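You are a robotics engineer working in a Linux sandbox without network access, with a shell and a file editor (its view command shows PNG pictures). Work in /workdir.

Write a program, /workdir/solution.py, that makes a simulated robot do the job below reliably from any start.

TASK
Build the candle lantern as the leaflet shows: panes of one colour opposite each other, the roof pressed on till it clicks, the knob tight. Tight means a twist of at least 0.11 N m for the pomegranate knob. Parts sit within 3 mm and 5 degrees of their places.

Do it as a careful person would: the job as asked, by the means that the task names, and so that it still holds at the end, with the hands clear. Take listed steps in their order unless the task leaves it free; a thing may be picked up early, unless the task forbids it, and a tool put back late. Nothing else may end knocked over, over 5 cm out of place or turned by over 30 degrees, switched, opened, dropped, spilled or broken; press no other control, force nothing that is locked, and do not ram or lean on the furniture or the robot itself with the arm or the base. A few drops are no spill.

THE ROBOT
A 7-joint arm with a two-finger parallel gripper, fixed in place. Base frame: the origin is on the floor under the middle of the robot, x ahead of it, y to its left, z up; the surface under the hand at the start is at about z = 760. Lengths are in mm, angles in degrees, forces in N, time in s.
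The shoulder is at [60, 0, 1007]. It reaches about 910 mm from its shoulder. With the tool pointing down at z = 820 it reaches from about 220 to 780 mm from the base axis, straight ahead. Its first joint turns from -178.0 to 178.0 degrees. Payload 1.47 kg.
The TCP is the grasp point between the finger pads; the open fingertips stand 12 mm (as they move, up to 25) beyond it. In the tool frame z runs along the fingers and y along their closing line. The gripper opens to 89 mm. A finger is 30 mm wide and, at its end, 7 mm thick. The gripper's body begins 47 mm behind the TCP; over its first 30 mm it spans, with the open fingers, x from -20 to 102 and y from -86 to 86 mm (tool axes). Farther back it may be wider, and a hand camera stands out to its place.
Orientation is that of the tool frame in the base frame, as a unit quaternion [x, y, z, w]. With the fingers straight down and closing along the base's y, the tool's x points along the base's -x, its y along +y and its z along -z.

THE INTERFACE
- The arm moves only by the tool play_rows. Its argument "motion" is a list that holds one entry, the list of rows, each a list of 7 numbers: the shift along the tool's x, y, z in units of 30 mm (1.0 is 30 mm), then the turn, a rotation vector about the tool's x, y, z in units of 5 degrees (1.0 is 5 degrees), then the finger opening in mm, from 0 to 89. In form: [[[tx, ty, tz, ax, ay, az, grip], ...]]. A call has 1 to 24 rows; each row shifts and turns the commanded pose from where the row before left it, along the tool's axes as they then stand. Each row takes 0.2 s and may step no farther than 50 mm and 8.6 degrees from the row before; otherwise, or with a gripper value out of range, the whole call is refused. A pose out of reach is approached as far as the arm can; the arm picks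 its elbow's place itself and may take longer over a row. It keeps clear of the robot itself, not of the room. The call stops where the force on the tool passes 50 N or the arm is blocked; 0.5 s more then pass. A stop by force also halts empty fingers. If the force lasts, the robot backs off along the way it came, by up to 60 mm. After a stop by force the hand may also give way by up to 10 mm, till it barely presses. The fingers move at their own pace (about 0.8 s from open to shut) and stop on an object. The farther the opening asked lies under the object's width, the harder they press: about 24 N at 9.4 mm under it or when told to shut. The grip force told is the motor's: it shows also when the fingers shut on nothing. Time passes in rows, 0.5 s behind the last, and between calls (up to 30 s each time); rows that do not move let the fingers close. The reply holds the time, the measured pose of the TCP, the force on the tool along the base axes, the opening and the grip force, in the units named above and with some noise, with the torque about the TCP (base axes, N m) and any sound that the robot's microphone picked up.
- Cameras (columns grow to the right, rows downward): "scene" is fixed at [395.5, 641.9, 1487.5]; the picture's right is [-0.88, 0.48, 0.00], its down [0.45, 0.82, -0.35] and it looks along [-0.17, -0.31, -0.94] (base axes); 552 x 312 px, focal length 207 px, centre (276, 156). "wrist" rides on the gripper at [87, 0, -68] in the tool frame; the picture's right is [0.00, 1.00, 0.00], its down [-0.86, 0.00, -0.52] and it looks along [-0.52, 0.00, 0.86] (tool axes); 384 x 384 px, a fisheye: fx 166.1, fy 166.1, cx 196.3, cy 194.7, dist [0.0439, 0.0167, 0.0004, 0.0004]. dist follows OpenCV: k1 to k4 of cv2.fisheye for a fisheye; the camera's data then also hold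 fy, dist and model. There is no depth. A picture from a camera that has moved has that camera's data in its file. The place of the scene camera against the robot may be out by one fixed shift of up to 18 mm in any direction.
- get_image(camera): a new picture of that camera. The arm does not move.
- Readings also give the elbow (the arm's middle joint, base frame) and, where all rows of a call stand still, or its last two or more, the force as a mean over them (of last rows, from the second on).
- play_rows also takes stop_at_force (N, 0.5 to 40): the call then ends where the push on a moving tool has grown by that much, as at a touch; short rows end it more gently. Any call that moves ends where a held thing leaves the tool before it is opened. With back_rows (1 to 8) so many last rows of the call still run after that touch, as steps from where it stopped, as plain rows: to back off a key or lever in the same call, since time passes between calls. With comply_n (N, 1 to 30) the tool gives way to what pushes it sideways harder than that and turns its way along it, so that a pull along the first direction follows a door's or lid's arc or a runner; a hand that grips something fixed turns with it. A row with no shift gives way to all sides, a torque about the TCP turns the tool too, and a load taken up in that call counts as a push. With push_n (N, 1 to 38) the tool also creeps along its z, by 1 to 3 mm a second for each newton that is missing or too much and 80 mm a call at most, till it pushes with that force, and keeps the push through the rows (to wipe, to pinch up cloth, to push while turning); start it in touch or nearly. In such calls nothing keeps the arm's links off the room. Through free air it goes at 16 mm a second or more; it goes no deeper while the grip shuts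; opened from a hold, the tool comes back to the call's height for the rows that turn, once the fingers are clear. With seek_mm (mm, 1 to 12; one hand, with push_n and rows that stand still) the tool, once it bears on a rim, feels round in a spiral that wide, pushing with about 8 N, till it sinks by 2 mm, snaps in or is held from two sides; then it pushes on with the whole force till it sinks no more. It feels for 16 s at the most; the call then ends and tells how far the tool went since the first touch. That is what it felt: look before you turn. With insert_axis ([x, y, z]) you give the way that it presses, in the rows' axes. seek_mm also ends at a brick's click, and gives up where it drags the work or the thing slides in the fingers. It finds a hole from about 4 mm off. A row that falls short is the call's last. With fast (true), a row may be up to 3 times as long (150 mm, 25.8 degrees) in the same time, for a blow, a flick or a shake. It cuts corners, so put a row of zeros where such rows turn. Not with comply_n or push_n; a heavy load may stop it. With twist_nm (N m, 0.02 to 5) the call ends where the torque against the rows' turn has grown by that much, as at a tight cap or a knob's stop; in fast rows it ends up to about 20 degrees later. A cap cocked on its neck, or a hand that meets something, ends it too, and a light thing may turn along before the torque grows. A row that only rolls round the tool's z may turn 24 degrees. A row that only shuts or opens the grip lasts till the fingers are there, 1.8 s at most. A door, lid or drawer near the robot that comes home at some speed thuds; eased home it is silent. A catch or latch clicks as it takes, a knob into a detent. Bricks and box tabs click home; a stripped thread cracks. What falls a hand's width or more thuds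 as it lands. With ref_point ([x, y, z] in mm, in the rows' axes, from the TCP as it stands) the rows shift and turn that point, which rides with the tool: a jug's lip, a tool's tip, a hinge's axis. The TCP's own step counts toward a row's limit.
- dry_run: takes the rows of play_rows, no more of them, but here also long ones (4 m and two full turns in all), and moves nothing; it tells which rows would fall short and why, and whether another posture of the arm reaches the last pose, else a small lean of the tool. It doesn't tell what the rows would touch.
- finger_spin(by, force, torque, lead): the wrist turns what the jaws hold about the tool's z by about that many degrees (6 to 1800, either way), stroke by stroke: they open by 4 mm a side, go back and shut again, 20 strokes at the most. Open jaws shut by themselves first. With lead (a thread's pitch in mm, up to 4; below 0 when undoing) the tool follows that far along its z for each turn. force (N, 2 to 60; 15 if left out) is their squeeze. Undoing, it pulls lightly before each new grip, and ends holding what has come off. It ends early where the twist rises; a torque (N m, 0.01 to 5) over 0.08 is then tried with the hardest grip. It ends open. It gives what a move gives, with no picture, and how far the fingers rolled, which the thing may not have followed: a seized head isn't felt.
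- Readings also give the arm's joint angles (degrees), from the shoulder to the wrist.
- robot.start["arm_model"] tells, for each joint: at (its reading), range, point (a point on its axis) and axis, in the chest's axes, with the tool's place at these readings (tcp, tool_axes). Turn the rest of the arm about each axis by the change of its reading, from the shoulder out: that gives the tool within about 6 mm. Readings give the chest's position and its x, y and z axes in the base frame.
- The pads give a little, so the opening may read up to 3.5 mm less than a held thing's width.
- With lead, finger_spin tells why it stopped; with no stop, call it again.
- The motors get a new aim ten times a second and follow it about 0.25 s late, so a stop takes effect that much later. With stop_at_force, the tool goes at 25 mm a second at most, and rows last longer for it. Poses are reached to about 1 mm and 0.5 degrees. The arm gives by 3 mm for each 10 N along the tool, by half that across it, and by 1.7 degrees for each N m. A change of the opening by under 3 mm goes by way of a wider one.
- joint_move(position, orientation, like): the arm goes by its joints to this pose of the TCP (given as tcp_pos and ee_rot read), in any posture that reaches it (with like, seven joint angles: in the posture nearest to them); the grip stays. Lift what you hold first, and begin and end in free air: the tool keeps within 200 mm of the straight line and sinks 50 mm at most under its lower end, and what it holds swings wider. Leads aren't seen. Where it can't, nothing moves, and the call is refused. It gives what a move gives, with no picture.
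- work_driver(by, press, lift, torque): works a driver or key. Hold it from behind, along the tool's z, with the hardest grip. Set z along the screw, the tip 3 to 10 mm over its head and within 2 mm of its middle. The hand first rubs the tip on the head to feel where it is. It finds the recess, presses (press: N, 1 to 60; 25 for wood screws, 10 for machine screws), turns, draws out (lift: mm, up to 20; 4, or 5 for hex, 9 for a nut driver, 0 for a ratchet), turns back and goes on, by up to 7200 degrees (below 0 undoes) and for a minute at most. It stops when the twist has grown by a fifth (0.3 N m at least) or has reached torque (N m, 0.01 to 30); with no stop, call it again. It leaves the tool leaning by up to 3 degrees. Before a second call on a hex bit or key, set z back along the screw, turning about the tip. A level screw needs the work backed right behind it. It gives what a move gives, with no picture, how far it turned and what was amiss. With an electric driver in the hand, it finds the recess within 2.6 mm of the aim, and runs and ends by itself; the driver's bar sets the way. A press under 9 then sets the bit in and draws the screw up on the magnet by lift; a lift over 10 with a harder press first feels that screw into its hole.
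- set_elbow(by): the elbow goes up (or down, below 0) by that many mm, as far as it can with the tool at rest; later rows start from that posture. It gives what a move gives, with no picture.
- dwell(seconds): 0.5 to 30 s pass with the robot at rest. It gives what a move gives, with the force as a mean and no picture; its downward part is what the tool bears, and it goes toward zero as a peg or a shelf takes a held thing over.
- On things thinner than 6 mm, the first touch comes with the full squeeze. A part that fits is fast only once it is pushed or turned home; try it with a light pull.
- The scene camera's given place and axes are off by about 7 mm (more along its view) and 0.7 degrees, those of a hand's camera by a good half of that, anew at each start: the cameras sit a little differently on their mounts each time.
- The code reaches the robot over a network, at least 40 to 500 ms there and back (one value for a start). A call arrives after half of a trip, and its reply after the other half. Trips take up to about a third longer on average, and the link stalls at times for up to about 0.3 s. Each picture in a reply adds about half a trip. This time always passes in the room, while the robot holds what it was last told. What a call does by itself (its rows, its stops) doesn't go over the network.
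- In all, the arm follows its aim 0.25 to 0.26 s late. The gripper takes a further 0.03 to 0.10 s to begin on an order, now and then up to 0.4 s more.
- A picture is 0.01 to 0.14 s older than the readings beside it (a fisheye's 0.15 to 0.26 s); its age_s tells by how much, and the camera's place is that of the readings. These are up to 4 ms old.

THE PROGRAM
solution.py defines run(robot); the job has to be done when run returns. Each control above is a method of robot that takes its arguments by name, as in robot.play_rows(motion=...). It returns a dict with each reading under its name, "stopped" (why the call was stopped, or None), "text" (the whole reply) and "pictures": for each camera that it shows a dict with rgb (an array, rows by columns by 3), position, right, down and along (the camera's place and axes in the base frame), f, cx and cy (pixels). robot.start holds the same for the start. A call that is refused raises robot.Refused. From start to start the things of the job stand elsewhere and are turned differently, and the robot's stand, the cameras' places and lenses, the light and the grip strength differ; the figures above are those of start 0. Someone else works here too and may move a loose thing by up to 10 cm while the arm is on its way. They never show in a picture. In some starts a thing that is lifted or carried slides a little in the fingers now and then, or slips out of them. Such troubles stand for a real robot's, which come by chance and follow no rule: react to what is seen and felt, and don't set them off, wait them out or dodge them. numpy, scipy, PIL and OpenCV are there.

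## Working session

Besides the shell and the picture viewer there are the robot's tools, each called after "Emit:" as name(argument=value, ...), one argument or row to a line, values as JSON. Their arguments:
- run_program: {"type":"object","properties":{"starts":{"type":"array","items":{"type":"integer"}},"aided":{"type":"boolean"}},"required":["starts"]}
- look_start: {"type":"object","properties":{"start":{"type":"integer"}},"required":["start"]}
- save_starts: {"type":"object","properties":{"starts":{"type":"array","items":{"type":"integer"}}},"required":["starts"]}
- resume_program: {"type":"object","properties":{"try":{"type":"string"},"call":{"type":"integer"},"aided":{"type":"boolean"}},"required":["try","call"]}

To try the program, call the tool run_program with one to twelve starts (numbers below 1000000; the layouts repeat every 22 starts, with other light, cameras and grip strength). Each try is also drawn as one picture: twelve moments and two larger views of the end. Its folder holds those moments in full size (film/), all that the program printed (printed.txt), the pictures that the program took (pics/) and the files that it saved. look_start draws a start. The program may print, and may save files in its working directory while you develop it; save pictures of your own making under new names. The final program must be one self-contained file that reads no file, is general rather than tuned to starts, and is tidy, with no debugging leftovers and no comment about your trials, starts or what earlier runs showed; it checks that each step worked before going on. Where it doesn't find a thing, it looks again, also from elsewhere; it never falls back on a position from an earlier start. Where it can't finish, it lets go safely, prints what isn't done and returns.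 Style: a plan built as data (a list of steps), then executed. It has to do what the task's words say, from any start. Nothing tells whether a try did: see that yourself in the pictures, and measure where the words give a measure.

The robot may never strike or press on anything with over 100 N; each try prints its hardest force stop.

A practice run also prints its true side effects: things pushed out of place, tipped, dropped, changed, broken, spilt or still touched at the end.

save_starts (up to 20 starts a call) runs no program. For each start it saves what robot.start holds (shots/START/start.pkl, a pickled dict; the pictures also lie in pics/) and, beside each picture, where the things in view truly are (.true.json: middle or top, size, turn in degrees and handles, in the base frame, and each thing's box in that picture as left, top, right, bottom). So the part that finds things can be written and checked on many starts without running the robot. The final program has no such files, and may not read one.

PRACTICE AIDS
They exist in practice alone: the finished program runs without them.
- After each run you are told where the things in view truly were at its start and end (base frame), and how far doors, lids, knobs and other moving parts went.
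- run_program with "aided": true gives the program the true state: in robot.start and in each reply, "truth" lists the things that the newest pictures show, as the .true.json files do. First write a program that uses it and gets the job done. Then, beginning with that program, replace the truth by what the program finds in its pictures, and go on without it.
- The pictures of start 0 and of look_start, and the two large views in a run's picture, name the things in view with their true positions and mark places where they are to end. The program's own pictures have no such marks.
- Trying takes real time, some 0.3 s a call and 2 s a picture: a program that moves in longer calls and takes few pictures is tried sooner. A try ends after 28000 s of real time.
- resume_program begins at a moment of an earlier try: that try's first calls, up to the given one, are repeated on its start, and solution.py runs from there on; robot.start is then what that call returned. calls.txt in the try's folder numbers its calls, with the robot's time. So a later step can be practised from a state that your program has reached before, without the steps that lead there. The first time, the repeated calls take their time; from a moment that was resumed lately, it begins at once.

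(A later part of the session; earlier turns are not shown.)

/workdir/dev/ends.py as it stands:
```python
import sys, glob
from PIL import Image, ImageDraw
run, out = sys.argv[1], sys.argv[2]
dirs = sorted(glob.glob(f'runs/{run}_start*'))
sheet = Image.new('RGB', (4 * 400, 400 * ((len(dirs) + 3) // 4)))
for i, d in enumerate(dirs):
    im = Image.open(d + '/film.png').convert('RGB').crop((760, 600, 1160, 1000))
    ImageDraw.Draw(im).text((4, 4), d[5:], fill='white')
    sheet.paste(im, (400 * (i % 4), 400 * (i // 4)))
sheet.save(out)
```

View /workdir/dev/in_047.png

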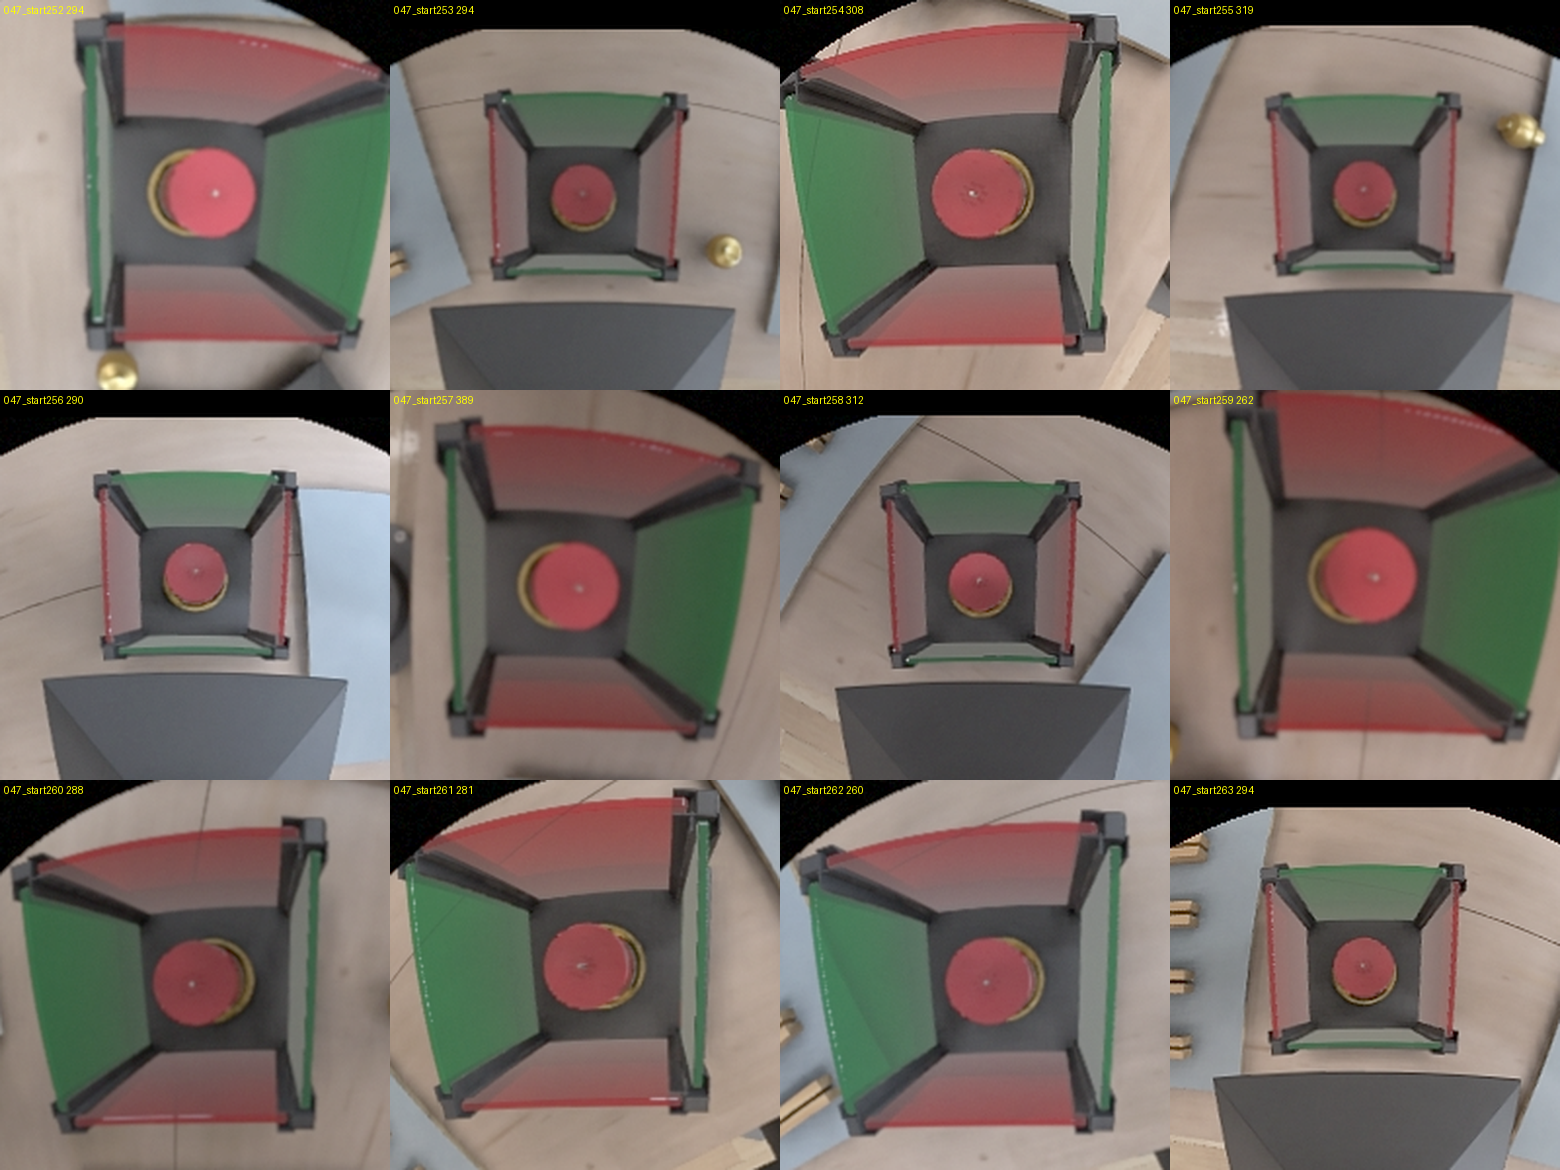

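View /workdir/dev/v255.png

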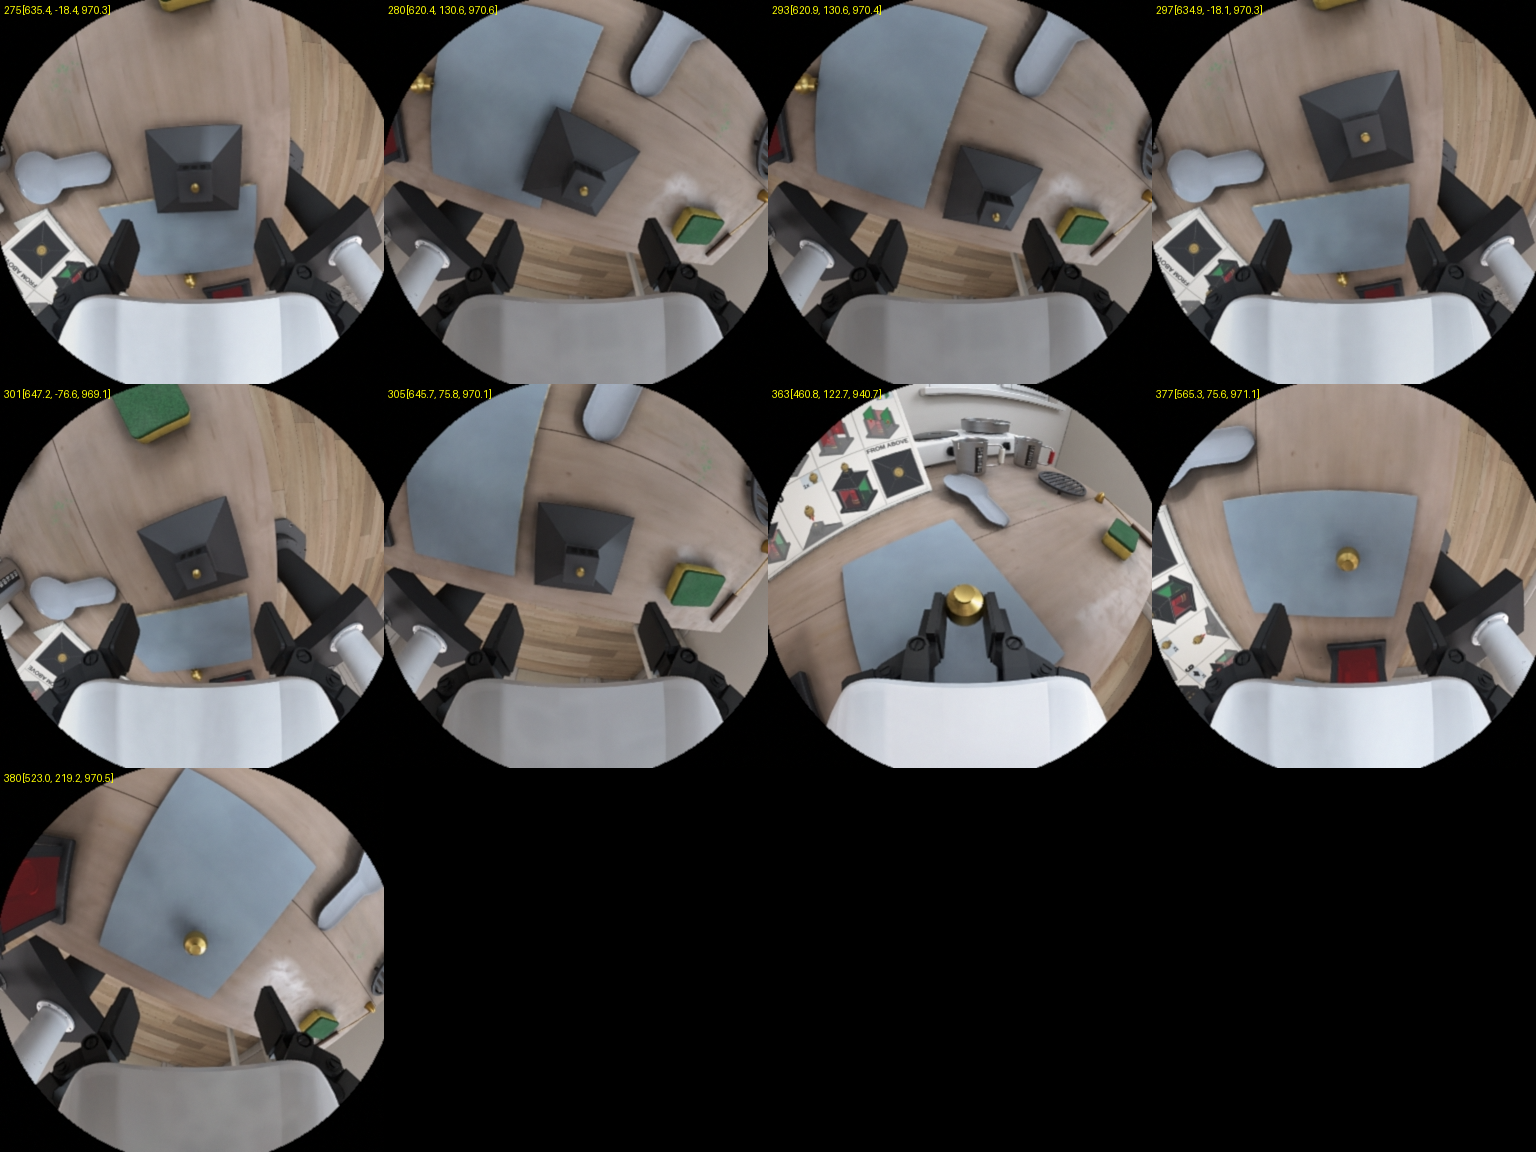

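Emit:
run_program(
  starts=[264,265,266,267,268,269,270,271,272,273],
  aided=false,
)

```text
start 264: the program ran to its end; ended at 814 s after 437 calls; force stops 0; side effects: none; picture: runs/048_start264/film.png
truly, at the start (base frame, mm): lantern frame middle [372.0, 486.0, 819.0], turned -136.0 degrees; lantern candle middle [368.0, 326.0, 786.0], turned -156.0 degrees; red glass pane middle [103.0, 552.0, 821.0], turned -53.0 degrees; green glass pane middle [149.0, 587.0, 821.0], turned -53.0 degrees; red glass pane middle [242.0, 657.0, 821.0], turned -53.0 degrees; green glass pane middle [196.0, 622.0, 821.0], turned -53.0 degrees; lantern roof middle [571.0, 130.0, 802.0], turned -38.0 degrees; pomegranate knob middle [328.0, 256.0, 780.0], turned 146.0 degrees; lantern roof board middle [542.0, 243.0, 764.0], turned -41.0 degrees; lantern leaflet middle [714.0, 502.0, 893.0], turned -45.0 degrees
truly, at the end (base frame, mm): lantern frame middle [372.0, 486.0, 819.0], turned -136.0 degrees; red glass pane middle [340.0, 520.0, 826.0], turned -136.0 degrees; lantern roof middle [372.0, 486.0, 903.0], turned -46.0 degrees; pomegranate knob middle [372.0, 486.0, 949.0], turned 154.0 degrees; glass pane board middle [173.0, 604.0, 773.0], turned -53.0 degrees; lantern leaflet middle [714.0, 502.0, 893.0], turned -45.0 degrees; lantern roof board middle [542.0, 243.0, 764.0], turned -41.0 degrees; silicone spatula middle [496.0, 843.0, 854.0], turned 118.0 degrees; glass measuring jug middle [514.0, 827.0, 809.0], turned -87.0 degrees
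candle: in place
first red pane: in place
second red pane: in place
first green pane: in place
second green pane: in place
roof: in place
knob: in place

start 265: the program ran to its end; ended at 711 s after 408 calls; force stops 0; side effects: none; picture: runs/048_start265/film.png
truly, at the start (base frame, mm): lantern frame middle [360.0, 464.0, 819.0], turned 113.0 degrees; lantern candle middle [353.0, 290.0, 786.0], turned -113.0 degrees; red glass pane middle [112.0, 543.0, 821.0], turned -49.0 degrees; green glass pane middle [156.0, 581.0, 821.0], turned -49.0 degrees; red glass pane middle [243.0, 658.0, 821.0], turned -49.0 degrees; green glass pane middle [199.0, 620.0, 821.0], turned -49.0 degrees; lantern roof middle [562.0, 304.0, 802.0], turned 116.0 degrees; pomegranate knob middle [210.0, 346.0, 780.0], turned 80.0 degrees; glass pane board middle [177.0, 601.0, 773.0], turned -49.0 degrees
truly, at the end (base frame, mm): lantern frame middle [360.0, 464.0, 819.0], turned 113.0 degrees; lantern roof middle [360.0, 464.0, 903.0], turned 113.0 degrees; pomegranate knob middle [360.0, 464.0, 949.0], turned 68.0 degrees; glass pane board middle [177.0, 601.0, 773.0], turned -49.0 degrees; lantern leaflet middle [702.0, 517.0, 893.0], turned -48.0 degrees; lantern roof board middle [559.0, 226.0, 764.0], turned -50.0 degrees
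candle: in place
first red pane: in place
second red pane: in place
first green pane: in place
second green pane: in place
roof: in place
knob: in place

start 266: the program ran to its end; ended at 768 s after 426 calls; force stops 0; side effects: none; picture: runs/048_start266/film.png
truly, at the start (base frame, mm): lantern frame middle [278.0, 380.0, 819.0], turned -178.0 degrees; lantern candle middle [425.0, 340.0, 786.0], turned 102.0 degrees; red glass pane middle [80.0, 545.0, 821.0], turned -46.0 degrees; green glass pane middle [122.0, 585.0, 821.0], turned -46.0 degrees; red glass pane middle [205.0, 666.0, 821.0], turned -46.0 degrees; green glass pane middle [164.0, 626.0, 821.0], turned -46.0 degrees; lantern roof middle [491.0, 197.0, 802.0], turned -49.0 degrees; pomegranate knob middle [322.0, 241.0, 780.0], turned -158.0 degrees; lantern roof board middle [484.0, 216.0, 764.0], turned -45.0 degrees; spoon rest middle [739.0, 216.0, 774.0], turned 39.0 degrees; sponge middle [711.0, -109.0, 776.0]; lantern leaflet middle [643.0, 502.0, 893.0], turned -45.0 degrees
truly, at the end (base frame, mm): lantern frame middle [278.0, 380.0, 819.0], turned -178.0 degrees; red glass pane middle [230.0, 379.0, 826.0], turned -88.0 degrees; green glass pane middle [275.0, 427.0, 826.0], turned -178.0 degrees; lantern roof middle [278.0, 380.0, 903.0], turned 3.0 degrees; pomegranate knob middle [278.0, 380.0, 949.0], turned -95.0 degrees; glass pane board middle [143.0, 605.0, 773.0], turned -46.0 degrees; lantern roof board middle [484.0, 216.0, 764.0], turned -45.0 degrees; lantern leaflet middle [643.0, 502.0, 893.0], turned -45.0 degrees
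candle: in place
first red pane: in place
second red pane: in place
first green pane: in place
second green pane: in place
roof: in place
knob: in place

start 267: the program ran to its end; ended at 813 s after 437 calls; force stops 0; side effects: none; picture: runs/048_start267/film.png
truly, at the start (base frame, mm): lantern frame middle [331.0, 533.0, 819.0], turned 137.0 degrees; lantern candle middle [175.0, 461.0, 786.0], turned -96.0 degrees; red glass pane middle [49.0, 601.0, 821.0], turned -55.0 degrees; green glass pane middle [97.0, 634.0, 821.0], turned -55.0 degrees; red glass pane middle [192.0, 700.0, 821.0], turned -55.0 degrees; green glass pane middle [145.0, 667.0, 821.0], turned -55.0 degrees; lantern roof middle [431.0, 347.0, 802.0], turned -132.0 degrees; pomegranate knob middle [359.0, 234.0, 789.0], turned -74.0 degrees; glass pane board middle [121.0, 650.0, 773.0], turned -55.0 degrees
truly, at the end (base frame, mm): lantern frame middle [331.0, 533.0, 819.0], turned 137.0 degrees; green glass pane middle [298.0, 499.0, 826.0], turned -43.0 degrees; red glass pane middle [366.0, 501.0, 826.0], turned -133.0 degrees; lantern roof middle [331.0, 533.0, 903.0], turned -133.0 degrees; pomegranate knob middle [331.0, 533.0, 949.0], turned -40.0 degrees; lantern leaflet middle [601.0, 623.0, 893.0], turned -40.0 degrees; lantern roof board middle [436.0, 326.0, 764.0], turned -48.0 degrees; glass pane board middle [121.0, 650.0, 773.0], turned -55.0 degrees
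candle: in place
first red pane: in place
second red pane: in place
first green pane: in place
second green pane: in place
roof: in place
knob: in place

start 268: the program ran to its end; ended at 924 s after 484 calls; force stops 0; side effects: none; picture: runs/048_start268/film.png
truly, at the start (base frame, mm): lantern frame middle [275.0, 403.0, 819.0], turned -58.0 degrees; lantern candle middle [264.0, 556.0, 786.0], turned 54.0 degrees; red glass pane middle [60.0, 612.0, 821.0], turned -40.0 degrees; green glass pane middle [98.0, 656.0, 821.0], turned -40.0 degrees; red glass pane middle [173.0, 744.0, 821.0], turned -40.0 degrees; green glass pane middle [135.0, 700.0, 821.0], turned -40.0 degrees; lantern roof middle [541.0, 319.0, 802.0], turned -32.0 degrees; pomegranate knob middle [611.0, 122.0, 780.0], turned -76.0 degrees; lantern roof board middle [493.0, 324.0, 764.0], turned -43.0 degrees
truly, at the end (base frame, mm): lantern frame middle [275.0, 403.0, 819.0], turned -58.0 degrees; red glass pane middle [250.0, 442.0, 826.0], turned -148.0 degrees; lantern roof middle [275.0, 403.0, 903.0], turned -58.0 degrees; pomegranate knob middle [275.0, 403.0, 949.0], turned -24.0 degrees; lantern roof board middle [493.0, 324.0, 764.0], turned -43.0 degrees; glass pane board middle [116.0, 678.0, 773.0], turned -40.0 degrees
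truly, parts that move: left hot plate heat dial turns from 210 (shut) to 0 (open) degrees: 210 at the start, 210 to 210 on the way, 210 at the end
candle: in place
first red pane: in place
second red pane: in place
first green pane: in place
second green pane: in place
roof: in place
knob: in place

start 269: the program ran to its end; ended at 829 s after 437 calls; force stops 0; side effects: none; picture: runs/048_start269/film.png
truly, at the start (base frame, mm): lantern frame middle [253.0, 418.0, 819.0], turned -170.0 degrees; lantern candle middle [288.0, 190.0, 786.0], turned 137.0 degrees; red glass pane middle [7.0, 624.0, 821.0], turned -71.0 degrees; green glass pane middle [62.0, 643.0, 821.0], turned -71.0 degrees; red glass pane middle [172.0, 681.0, 821.0], turned -71.0 degrees; green glass pane middle [117.0, 662.0, 821.0], turned -71.0 degrees; lantern roof middle [469.0, 284.0, 802.0], turned 48.0 degrees; pomegranate knob middle [378.0, 364.0, 789.0], turned -157.0 degrees; glass pane board middle [89.0, 653.0, 773.0], turned -71.0 degrees
truly, at the end (base frame, mm): lantern frame middle [253.0, 418.0, 819.0], turned -170.0 degrees; lantern roof middle [253.0, 418.0, 903.0], turned 100.0 degrees; pomegranate knob middle [253.0, 418.0, 949.0], turned -89.0 degrees; lantern roof board middle [414.0, 286.0, 764.0], turned -45.0 degrees; glass pane board middle [89.0, 653.0, 773.0], turned -71.0 degrees; lantern leaflet middle [564.0, 589.0, 893.0], turned -43.0 degrees
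candle: in place
first red pane: in place
second red pane: in place
first green pane: in place
second green pane: in place
roof: in place
knob: in place

start 270: the program ran to its end; ended at 833 s after 444 calls; force stops 0; side effects: none; picture: runs/048_start270/film.png
truly, at the start (base frame, mm): lantern frame middle [325.0, 449.0, 819.0], turned -43.0 degrees; lantern candle middle [299.0, 200.0, 786.0], turned -97.0 degrees; red glass pane middle [46.0, 530.0, 821.0], turned -45.0 degrees; green glass pane middle [88.0, 571.0, 821.0], turned -45.0 degrees; red glass pane middle [170.0, 652.0, 821.0], turned -45.0 degrees; green glass pane middle [129.0, 612.0, 821.0], turned -45.0 degrees; lantern roof middle [524.0, 56.0, 793.0], turned -153.0 degrees; pomegranate knob middle [219.0, 372.0, 780.0], turned -106.0 degrees; lantern roof board middle [477.0, 306.0, 764.0], turned -45.0 degrees; lantern leaflet middle [634.0, 571.0, 893.0], turned -45.0 degrees; spoon rest middle [704.0, 251.0, 774.0], turned 39.0 degrees
truly, at the end (base frame, mm): lantern frame middle [325.0, 449.0, 819.0], turned -43.0 degrees; green glass pane middle [293.0, 414.0, 826.0], turned -43.0 degrees; red glass pane middle [359.0, 418.0, 826.0], turned -133.0 degrees; lantern roof middle [325.0, 449.0, 903.0], turned -132.0 degrees; pomegranate knob middle [325.0, 449.0, 949.0], turned -90.0 degrees; lantern roof board middle [477.0, 306.0, 764.0], turned -45.0 degrees; lantern leaflet middle [634.0, 571.0, 893.0], turned -45.0 degrees; glass pane board middle [108.0, 591.0, 773.0], turned -45.0 degrees
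candle: in place
first red pane: in place
second red pane: in place
first green pane: in place
second green pane: in place
roof: in place
knob: in place

start 271: the program ran to its end; ended at 862 s after 452 calls; force stops 0; side effects: none; picture: runs/048_start271/film.png
truly, at the start (base frame, mm): lantern frame middle [559.0, 287.0, 819.0], turned 5.0 degrees; lantern candle middle [419.0, 19.0, 795.0], turned -125.0 degrees; red glass pane middle [405.0, 509.0, 821.0], turned -93.0 degrees; green glass pane middle [463.0, 507.0, 821.0], turned -93.0 degrees; red glass pane middle [579.0, 501.0, 821.0], turned -93.0 degrees; green glass pane middle [521.0, 504.0, 821.0], turned -93.0 degrees; lantern roof middle [526.0, 130.0, 800.0], turned -11.0 degrees; pomegranate knob middle [450.0, 331.0, 780.0], turned -142.0 degrees; glass pane board middle [492.0, 505.0, 773.0], turned -93.0 degrees; lantern roof board middle [487.0, 19.0, 764.0], turned -98.0 degrees
truly, at the end (base frame, mm): lantern frame middle [559.0, 287.0, 819.0], turned 5.0 degrees; red glass pane middle [556.0, 334.0, 826.0], turned -175.0 degrees; lantern roof middle [559.0, 287.0, 903.0], turned 5.0 degrees; pomegranate knob middle [559.0, 287.0, 949.0], turned 72.0 degrees; glass pane board middle [491.0, 505.0, 773.0], turned -93.0 degrees; lantern roof board middle [487.0, 19.0, 764.0], turned -98.0 degrees; lantern leaflet middle [843.0, 54.0, 893.0], turned -91.0 degrees; silicone spatula middle [897.0, 445.0, 854.0], turned 73.0 degrees; glass measuring jug middle [898.0, 421.0, 809.0], turned -132.0 degrees
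truly, parts that move: left hot plate heat dial turns from 210 (shut) to 0 (open) degrees: 210 at the start, 210 to 210 on the way, 210 at the end
candle: in place
first red pane: in place
second red pane: in place
first green pane: in place
second green pane: in place
roof: in place
knob: in place

start 272: the program ran to its end; ended at 1081 s after 485 calls; force stops 0; side effects: none; picture: runs/048_start272/film.png
truly, at the start (base frame, mm): lantern frame middle [408.0, 193.0, 819.0], turned 116.0 degrees; lantern candle middle [337.0, -212.0, 790.0], turned 74.0 degrees; red glass pane middle [356.0, 463.0, 821.0], turned -88.0 degrees; green glass pane middle [414.0, 466.0, 821.0], turned -88.0 degrees; red glass pane middle [530.0, 471.0, 821.0], turned -88.0 degrees; green glass pane middle [472.0, 468.0, 821.0], turned -88.0 degrees; lantern roof middle [490.0, -100.0, 802.0], turned -82.0 degrees; pomegranate knob middle [453.0, 39.0, 775.0], turned 159.0 degrees; lantern roof board middle [445.0, -90.0, 764.0], turned -90.0 degrees; lantern leaflet middle [767.0, 6.0, 893.0], turned -94.0 degrees
truly, at the end (base frame, mm): lantern frame middle [407.0, 193.0, 819.0], turned 116.0 degrees; red glass pane middle [387.0, 235.0, 826.0], turned -154.0 degrees; lantern roof middle [407.0, 193.0, 903.0], turned -64.0 degrees; pomegranate knob middle [407.0, 193.0, 949.0], turned -38.0 degrees; glass pane board middle [442.0, 467.0, 773.0], turned -88.0 degrees; lantern roof board middle [445.0, -90.0, 764.0], turned -90.0 degrees
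candle: in place
first red pane: in place
second red pane: in place
first green pane: in place
second green pane: in place
roof: in place
knob: in place

start 273: the program ran to its end; ended at 728 s after 414 calls; force stops 0; side effects: none; picture: runs/048_start273/film.png
truly, at the start (base frame, mm): lantern frame middle [443.0, 158.0, 819.0], turned 141.0 degrees; lantern candle middle [379.0, 12.0, 786.0], turned -69.0 degrees; red glass pane middle [363.0, 401.0, 821.0], turned -88.0 degrees; green glass pane middle [421.0, 404.0, 821.0], turned -88.0 degrees; red glass pane middle [537.0, 409.0, 821.0], turned -88.0 degrees; green glass pane middle [479.0, 406.0, 821.0], turned -88.0 degrees; lantern roof middle [504.0, -76.0, 802.0], turned 156.0 degrees; pomegranate knob middle [430.0, -211.0, 789.0], turned -29.0 degrees; glass pane board middle [450.0, 405.0, 773.0], turned -88.0 degrees
truly, at the end (base frame, mm): lantern frame middle [504.0, 161.0, 819.0], turned 140.0 degrees; green glass pane middle [475.0, 125.0, 826.0], turned 140.0 degrees; lantern roof middle [504.0, 161.0, 903.0], turned -130.0 degrees; pomegranate knob middle [504.0, 161.0, 949.0], turned 26.0 degrees; glass pane board middle [450.0, 405.0, 773.0], turned -88.0 degrees; lantern leaflet middle [760.0, -50.0, 893.0], turned -90.0 degrees; lantern roof board middle [445.0, -140.0, 764.0], turned -90.0 degrees; silicone spatula middle [847.0, 345.0, 854.0], turned 73.0 degrees; glass measuring jug middle [848.0, 321.0, 809.0], turned -132.0 degrees
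candle: in place
first red pane: in place
second red pane: in place
first green pane: in place
second green pane: in place
roof: in place
knob: in place
```

```bash
cd /workdir && md5sum solution.py dev/final_047.py && wc -l solution.py && ls && ls tries 2>/dev/null | tail -15
```

```text
84e61637cd41125c4991776839c2a616  solution.py
84e61637cd41125c4991776839c2a616  dev/final_047.py
1538 solution.py
dev
pics
runs
shots
solution.py
start0
tmp_list.py
```

```bash
cd /workdir && python3 dev/inside.py 048 dev/in_048.png '{"264":[372,486],"265":[360,464],"266":[278,380],"267":[331,533],"268":[275,403],"269":[253,418],"270":[325,449],"271":[559,287],"272":[407,193],"273":[504,161]}' ; python3 dev/ends.py 048 dev/ends_048.png; ls -la dev/in_048.png dev/ends_048.png; cat dev/inspect_end.py
```

```text
-rw-r--r-- 1 agent agent 1774044 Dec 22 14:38 dev/ends_048.png
-rw-r--r-- 1 agent agent 1252609 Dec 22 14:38 dev/in_048.png


def run(robot):
    """Practice only: measures a finished lantern."""
    np.set_printoptions(precision=1, suppress=True, linewidth=200)
    arm, seen = Arm(robot), {}

    def snap():
        arm.note(robot.dwell(seconds=0.5))
        t = robot.get_image(camera="wrist").get("truth") or []
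        t = t["things"] if isinstance(t, dict) else t
        return t

    def named(t, name):
        return [x for x in t if x["name"] == name]

    t = snap()
    f = named(t, "lantern frame")[0]
    frame = shift(*f["centre"][:2], TABLE_Z) @ turn(z=f["yaw"])
    c = place(frame)
    az = posture(frame @ DOWN)[1]

    def go(goal):
        a, b = posture(arm.aim), posture(goal)
        hi = max(a[2], b[2])
        a2, b2 = a.copy(), b.copy(); a2[2] = b2[2] = hi
        for p, q in ((a, a2), (a2, b2), (b2, b)):
            n = int(np.linalg.norm((q - p) * (1, 8, 1, 5, 5, 5)) / 28) + 2
            arm.move(*map(within_reach, np.linspace(p, q, n)[1:]))

    for side, roll in ((0, 0), (-60, -60), (-120, -120), (60, 60), (120, 120), (180, 0), (180, 90)):
        for dist in (110,):
            at = c + apply(turn(z=az + side), (dist if side != 180 else 200, 0, 0))
            r, a = posture(shift(*at))[:2]
            terms = np.array([max(r, 250), a, 1010, roll, 0, 0.])
            while stretch(tool_pose(*terms)) > FULL_STRETCH: terms[0] -= 5
            go(tool_pose(*terms))
            for x in snap():
                if x["name"] in ("lantern candle", "lantern roof", "pomegranate knob") or "glass pane" in x["name"] and "board" not in x["name"]:
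                    local = apply(inverse(frame), x["centre"])
                    seen[(x["name"], tuple(np.round(local[:2] / 30).astype(int)))] = (local, wrap(x["yaw"] - f["yaw"], 90), x["tilt"])
        if len(seen) == 7:
            break
    for (name, _), (local, yaw, tl) in sorted(seen.items()):
        print(f"{name:17s} in frame {local} yaw {yaw:.1f} tilt {tl}")
    # twist the knob on, and pull
    knob = wound_back(frame @ shift(z=POST_TOP - ROOF_LIP + CHIMNEY_TOP), TURNING_GRIP) @ TURNING_GRIP.pose
    knob = turned_about(c, (0, 0, -60)) @ knob
    go(within_reach(posture(shift(z=60) @ knob)))
    arm.opening = 56
    arm.steady(shift(z=40) @ knob, 0.5)
    arm.feel(knob, 5)
    arm.steady(knob, 0.5)
    before = named(snap(), "pomegranate knob")[0]
    arm.pinch(KNOB_WIDTH, True)
    tz = lambda: np.mean([robot.dwell(seconds=0.5)["wrist_torque"][2] for _ in range(3)])
    t0, out = tz(), []
    for k in range(14):
        arm.play([turned_about(c, (0, 0, -0.7)) @ arm.aim] * 2)
        tq = tz() - t0
        now = named(snap(), "pomegranate knob")[0]
        out.append((round(float(tq), 3), round(float(wrap(before["yaw"] - now["yaw"])), 1)))
        if abs(tq) > 0.13: break
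    print("twist (N m), knob turned on by (deg):", out)
    arm.open(56); arm.pinch(KNOB_WIDTH, True)
    arm.move(shift(z=8) @ arm.aim, step=2, rest=2)
    t = snap()
    print("lifted by the knob:", {n: named(t, n)[0]["centre"][2] for n in ("lantern frame", "lantern roof", "pomegranate knob") if named(t, n)})
    arm.move(shift(z=-8) @ arm.aim, step=2, rest=2)
    arm.open(56)
    arm.move(shift(z=80) @ arm.aim, step=15)
```

View /workdir/dev/in_048.png

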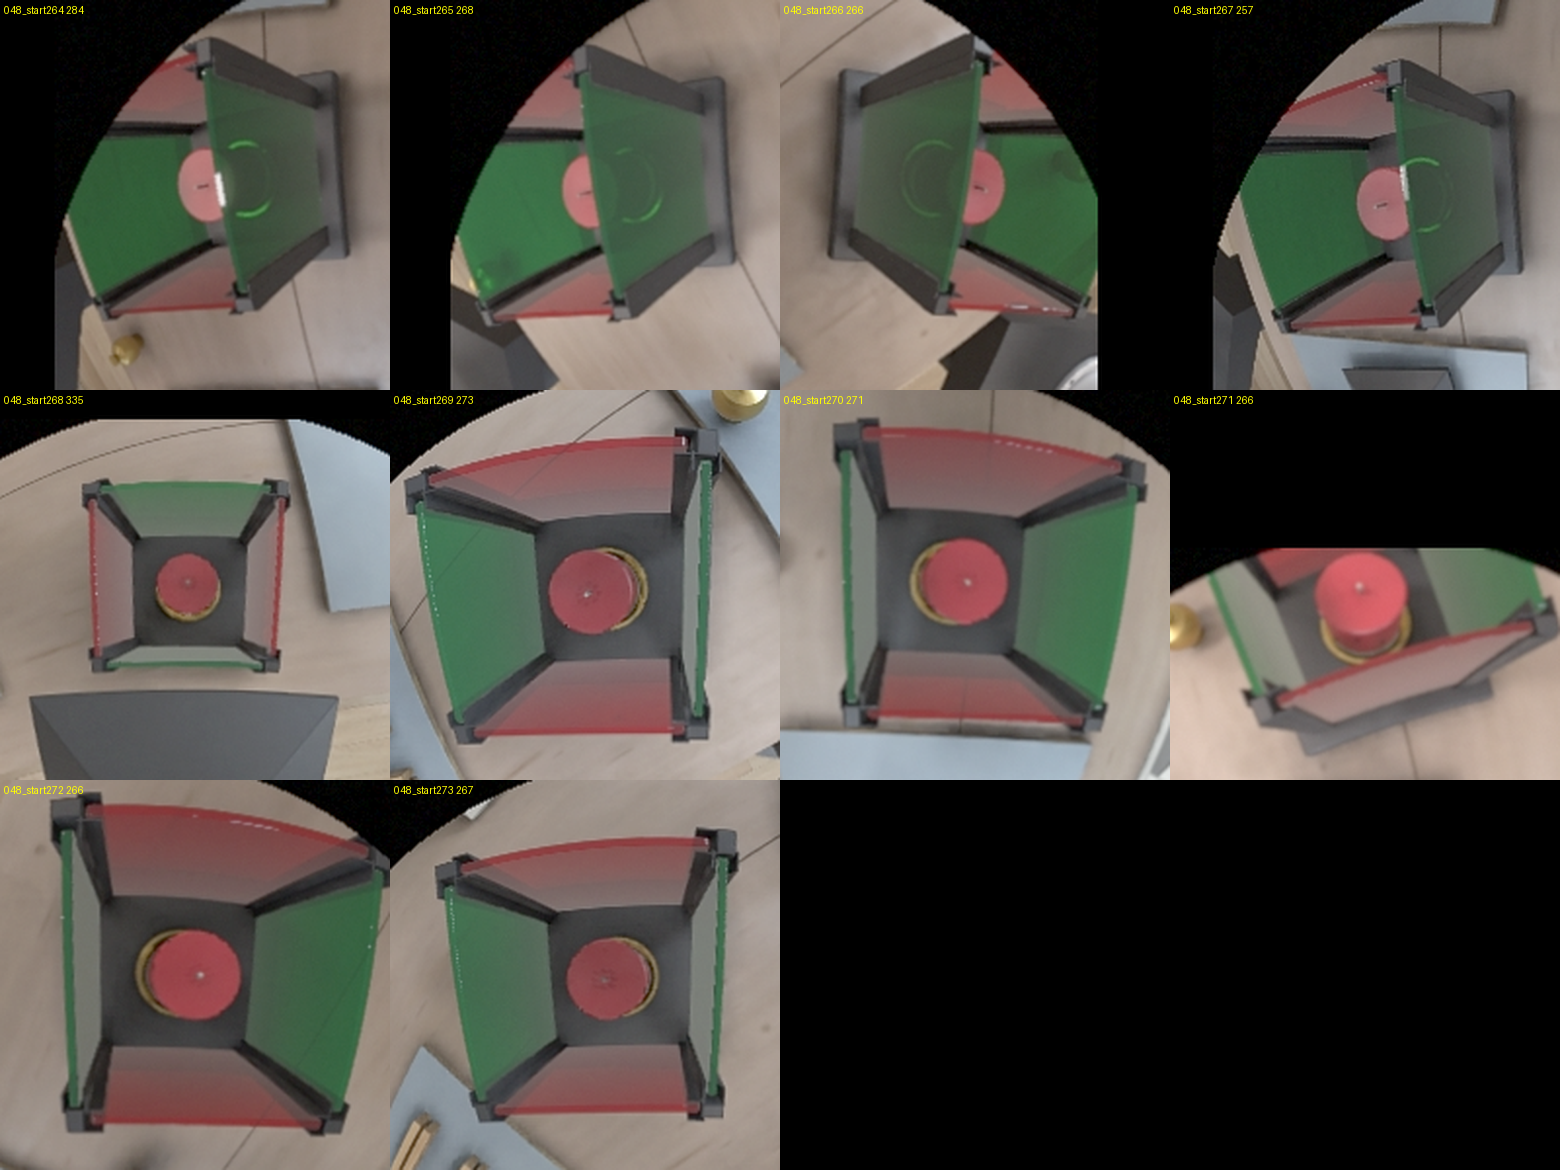

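View /workdir/dev/ends_048.png

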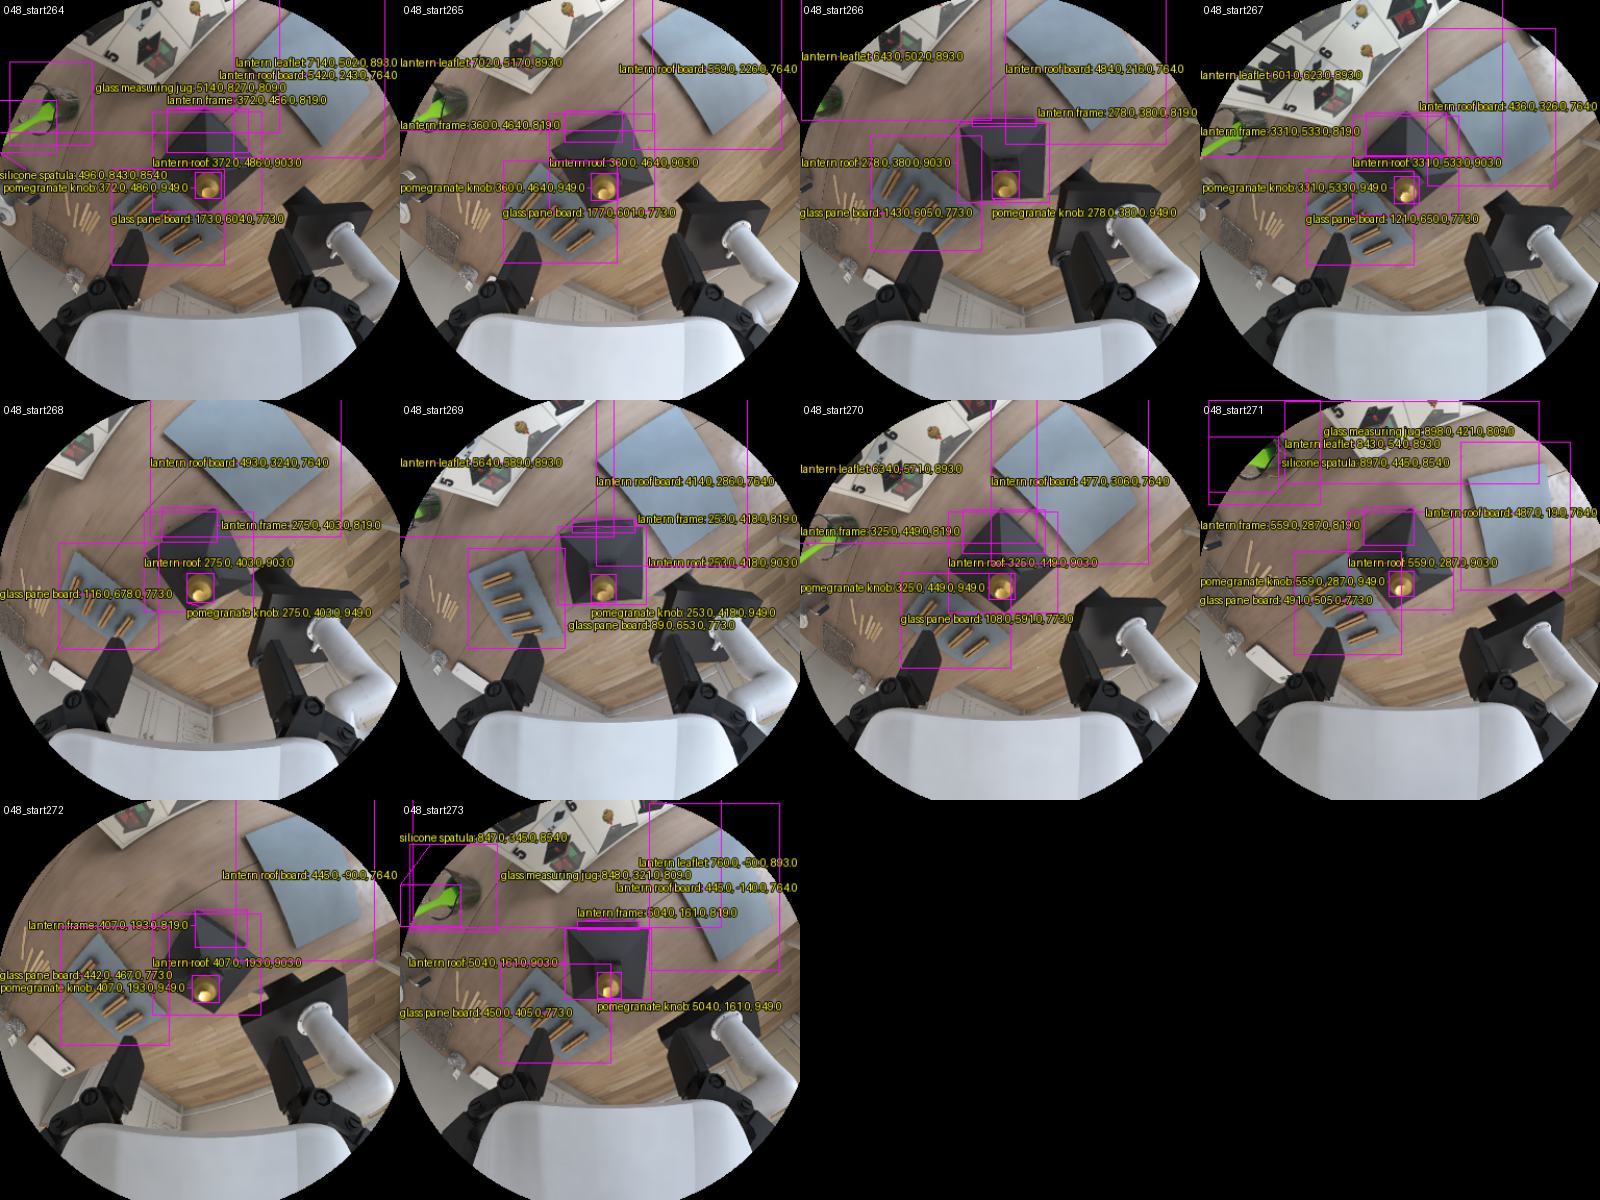

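```bash
cd /workdir && ls runs | grep 048 ; ls runs/048_start273 | head; cat runs/048_start273/printed.txt; head -60 runs/048_start273/calls.txt; for s in 264 265 266 267 268 269 270 271 272 273; do echo $s $(tail -1 runs/048_start$s/calls.txt | cut -c1-150); done
```

```text
048_start264
048_start265
048_start266
048_start267
048_start268
048_start269
048_start270
048_start271
048_start272
048_start273
calls.txt
film
film.png
pics
printed.txt
solution.py
candle: in place
first red pane: in place
second red pane: in place
first green pane: in place
second green pane: in place
roof: in place
knob: in place
1 5.4 s play_rows
2 7.0 s play_rows
3 8.0 s dwell
4 8.1 s get_image
5 10.8 s play_rows
6 11.8 s dwell
7 11.9 s get_image
8 14.5 s play_rows
9 15.6 s dwell
10 15.7 s get_image
11 18.3 s play_rows
12 19.4 s dwell
13 19.5 s get_image
14 26.5 s play_rows
15 27.6 s dwell
16 27.6 s get_image
17 32.5 s play_rows
18 33.6 s dwell
19 33.6 s get_image
20 37.6 s play_rows
21 38.7 s dwell
22 38.8 s get_image
23 39.6 s play_rows
24 43.6 s play_rows
25 44.7 s dwell
26 44.7 s get_image
27 46.4 s play_rows
28 47.5 s dwell
29 47.5 s get_image
30 51.8 s play_rows
31 52.8 s dwell
32 52.9 s get_image
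33 84.8 s play_rows
34 85.9 s dwell
35 85.9 s get_image
36 90.8 s play_rows
37 91.8 s dwell
38 91.9 s get_image
39 93.1 s dry_run
40 93.9 s play_rows
41 96.8 s play_rows
42 99.6 s play_rows
43 100.8 s play_rows
44 102.2 s play_rows
45 104.3 s play_rows
46 106.0 s play_rows
47 107.4 s play_rows
48 109.4 s play_rows
49 112.6 s play_rows
50 113.6 s dwell
51 113.7 s get_image
52 114.7 s play_rows
53 115.7 s play_rows
54 120.1 s play_rows
55 121.5 s play_rows
56 124.2 s play_rows
57 125.4 s play_rows
58 126.3 s play_rows
59 127.7 s play_rows
60 128.7 s play_rows
264 437 814.1 s play_rows
265 408 711.0 s play_rows
266 426 768.1 s play_rows
267 437 813.3 s play_rows
268 484 923.9 s play_rows
269 437 829.3 s play_rows
270 444 832.5 s play_rows
271 452 862.4 s play_rows
272 485 1080.4 s play_rows
273 414 728.2 s play_rows
```

```bash
cd /workdir && grep -n "raise_elbow" solution.py; grep -n "^def \|^class " solution.py | tail -70; cat dev/build.sh; ls dev/src
```

```text
695:    def raise_elbow(self):
995:        arm.raise_elbow()
1233:        self.arm.raise_elbow()
20:class Trouble(Exception):
24:class Bump(Trouble):
28:class OutOfReach(Trouble):
32:class Missing(Trouble):
38:def shift(x=0.0, y=0.0, z=0.0):
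44:def turn(x=0.0, y=0.0, z=0.0):
51:def inverse(pose):
55:def place(pose):
59:def apply(pose, points):
63:def rotation_vector(pose):
67:def turned_about(point, vector):
71:def wrap(angle, period=360.0):
75:def bearing(vector):
79:def tilt(pose):
83:def apart(a, b):
88:def box(x, y, z):
92:def square_stack(*layers):
97:def round_stack(*layers):
103:def four_times(points):
109:class Shape:
130:class Part(Shape):
143:class Thing(namedtuple("Thing", "shape pose")):
228:def fingertip(opening):
234:def hand(opening, with_wrist=True):
253:def ramp(value, low, high):
257:def camera_pose(data):
264:class Camera:
316:class Picture:
444:def likeness(thing, pictures, others=()):
449:def nudged(thing, step, axes):
454:def climb(thing, pictures, steps, others=(), rounds=3):
471:def colour_spots(pictures, colour, height, radius, around, within, count):
490:def fit(thing, pictures, spread, others=(), axes=np.eye(3), mount_spread=None):
523:def search(shape, pictures, around, within, others=(), count=8):
539:def settle(guess, pictures, others=()):
549:def align(guess, pictures, others, step=2, rise=3, slant=2):
555:def settle_upright(guess, pictures, others):
562:def clearest(thing, pictures):
566:def ranked(found):
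570:def distinct(found):
585:def stretch(tool):
592:def tool_pose(radius, azimuth, height, roll=0.0, lean_aside=0.0, lean_out=0.0):
598:def posture(tool):
608:def within_reach(terms):
616:def between(start, goal, step, degrees=7.0):
623:class Arm:
763:def grip_at(height, depth, width, opening, slant=0, aside=0, along=0, swing=(0, 0, 0), cost=0, clearance=1.5):
771:def fitting(part, grips):
776:def approach(tool, distance):
783:def strain(tool):
792:class Room:
846:def parting(grip):
851:def alike(thing, turns):
862:def lies(thing):
922:def pane_step(name, part, side):
951:def wound_back(knob, grip):
956:class Builder:
1525:def run(robot):
#!/bin/bash
cd /workdir; cat dev/src/*.py > solution.py
[ "$1" = clean ] || cat dev/wrap.py >> solution.py
python3 -c "import solution" && python3 -m pyflakes solution.py 2>/dev/null | head; wc -l solution.py
a_geom.py
b_vision.py
c_arm.py
d_plan.py
e_job.py
```

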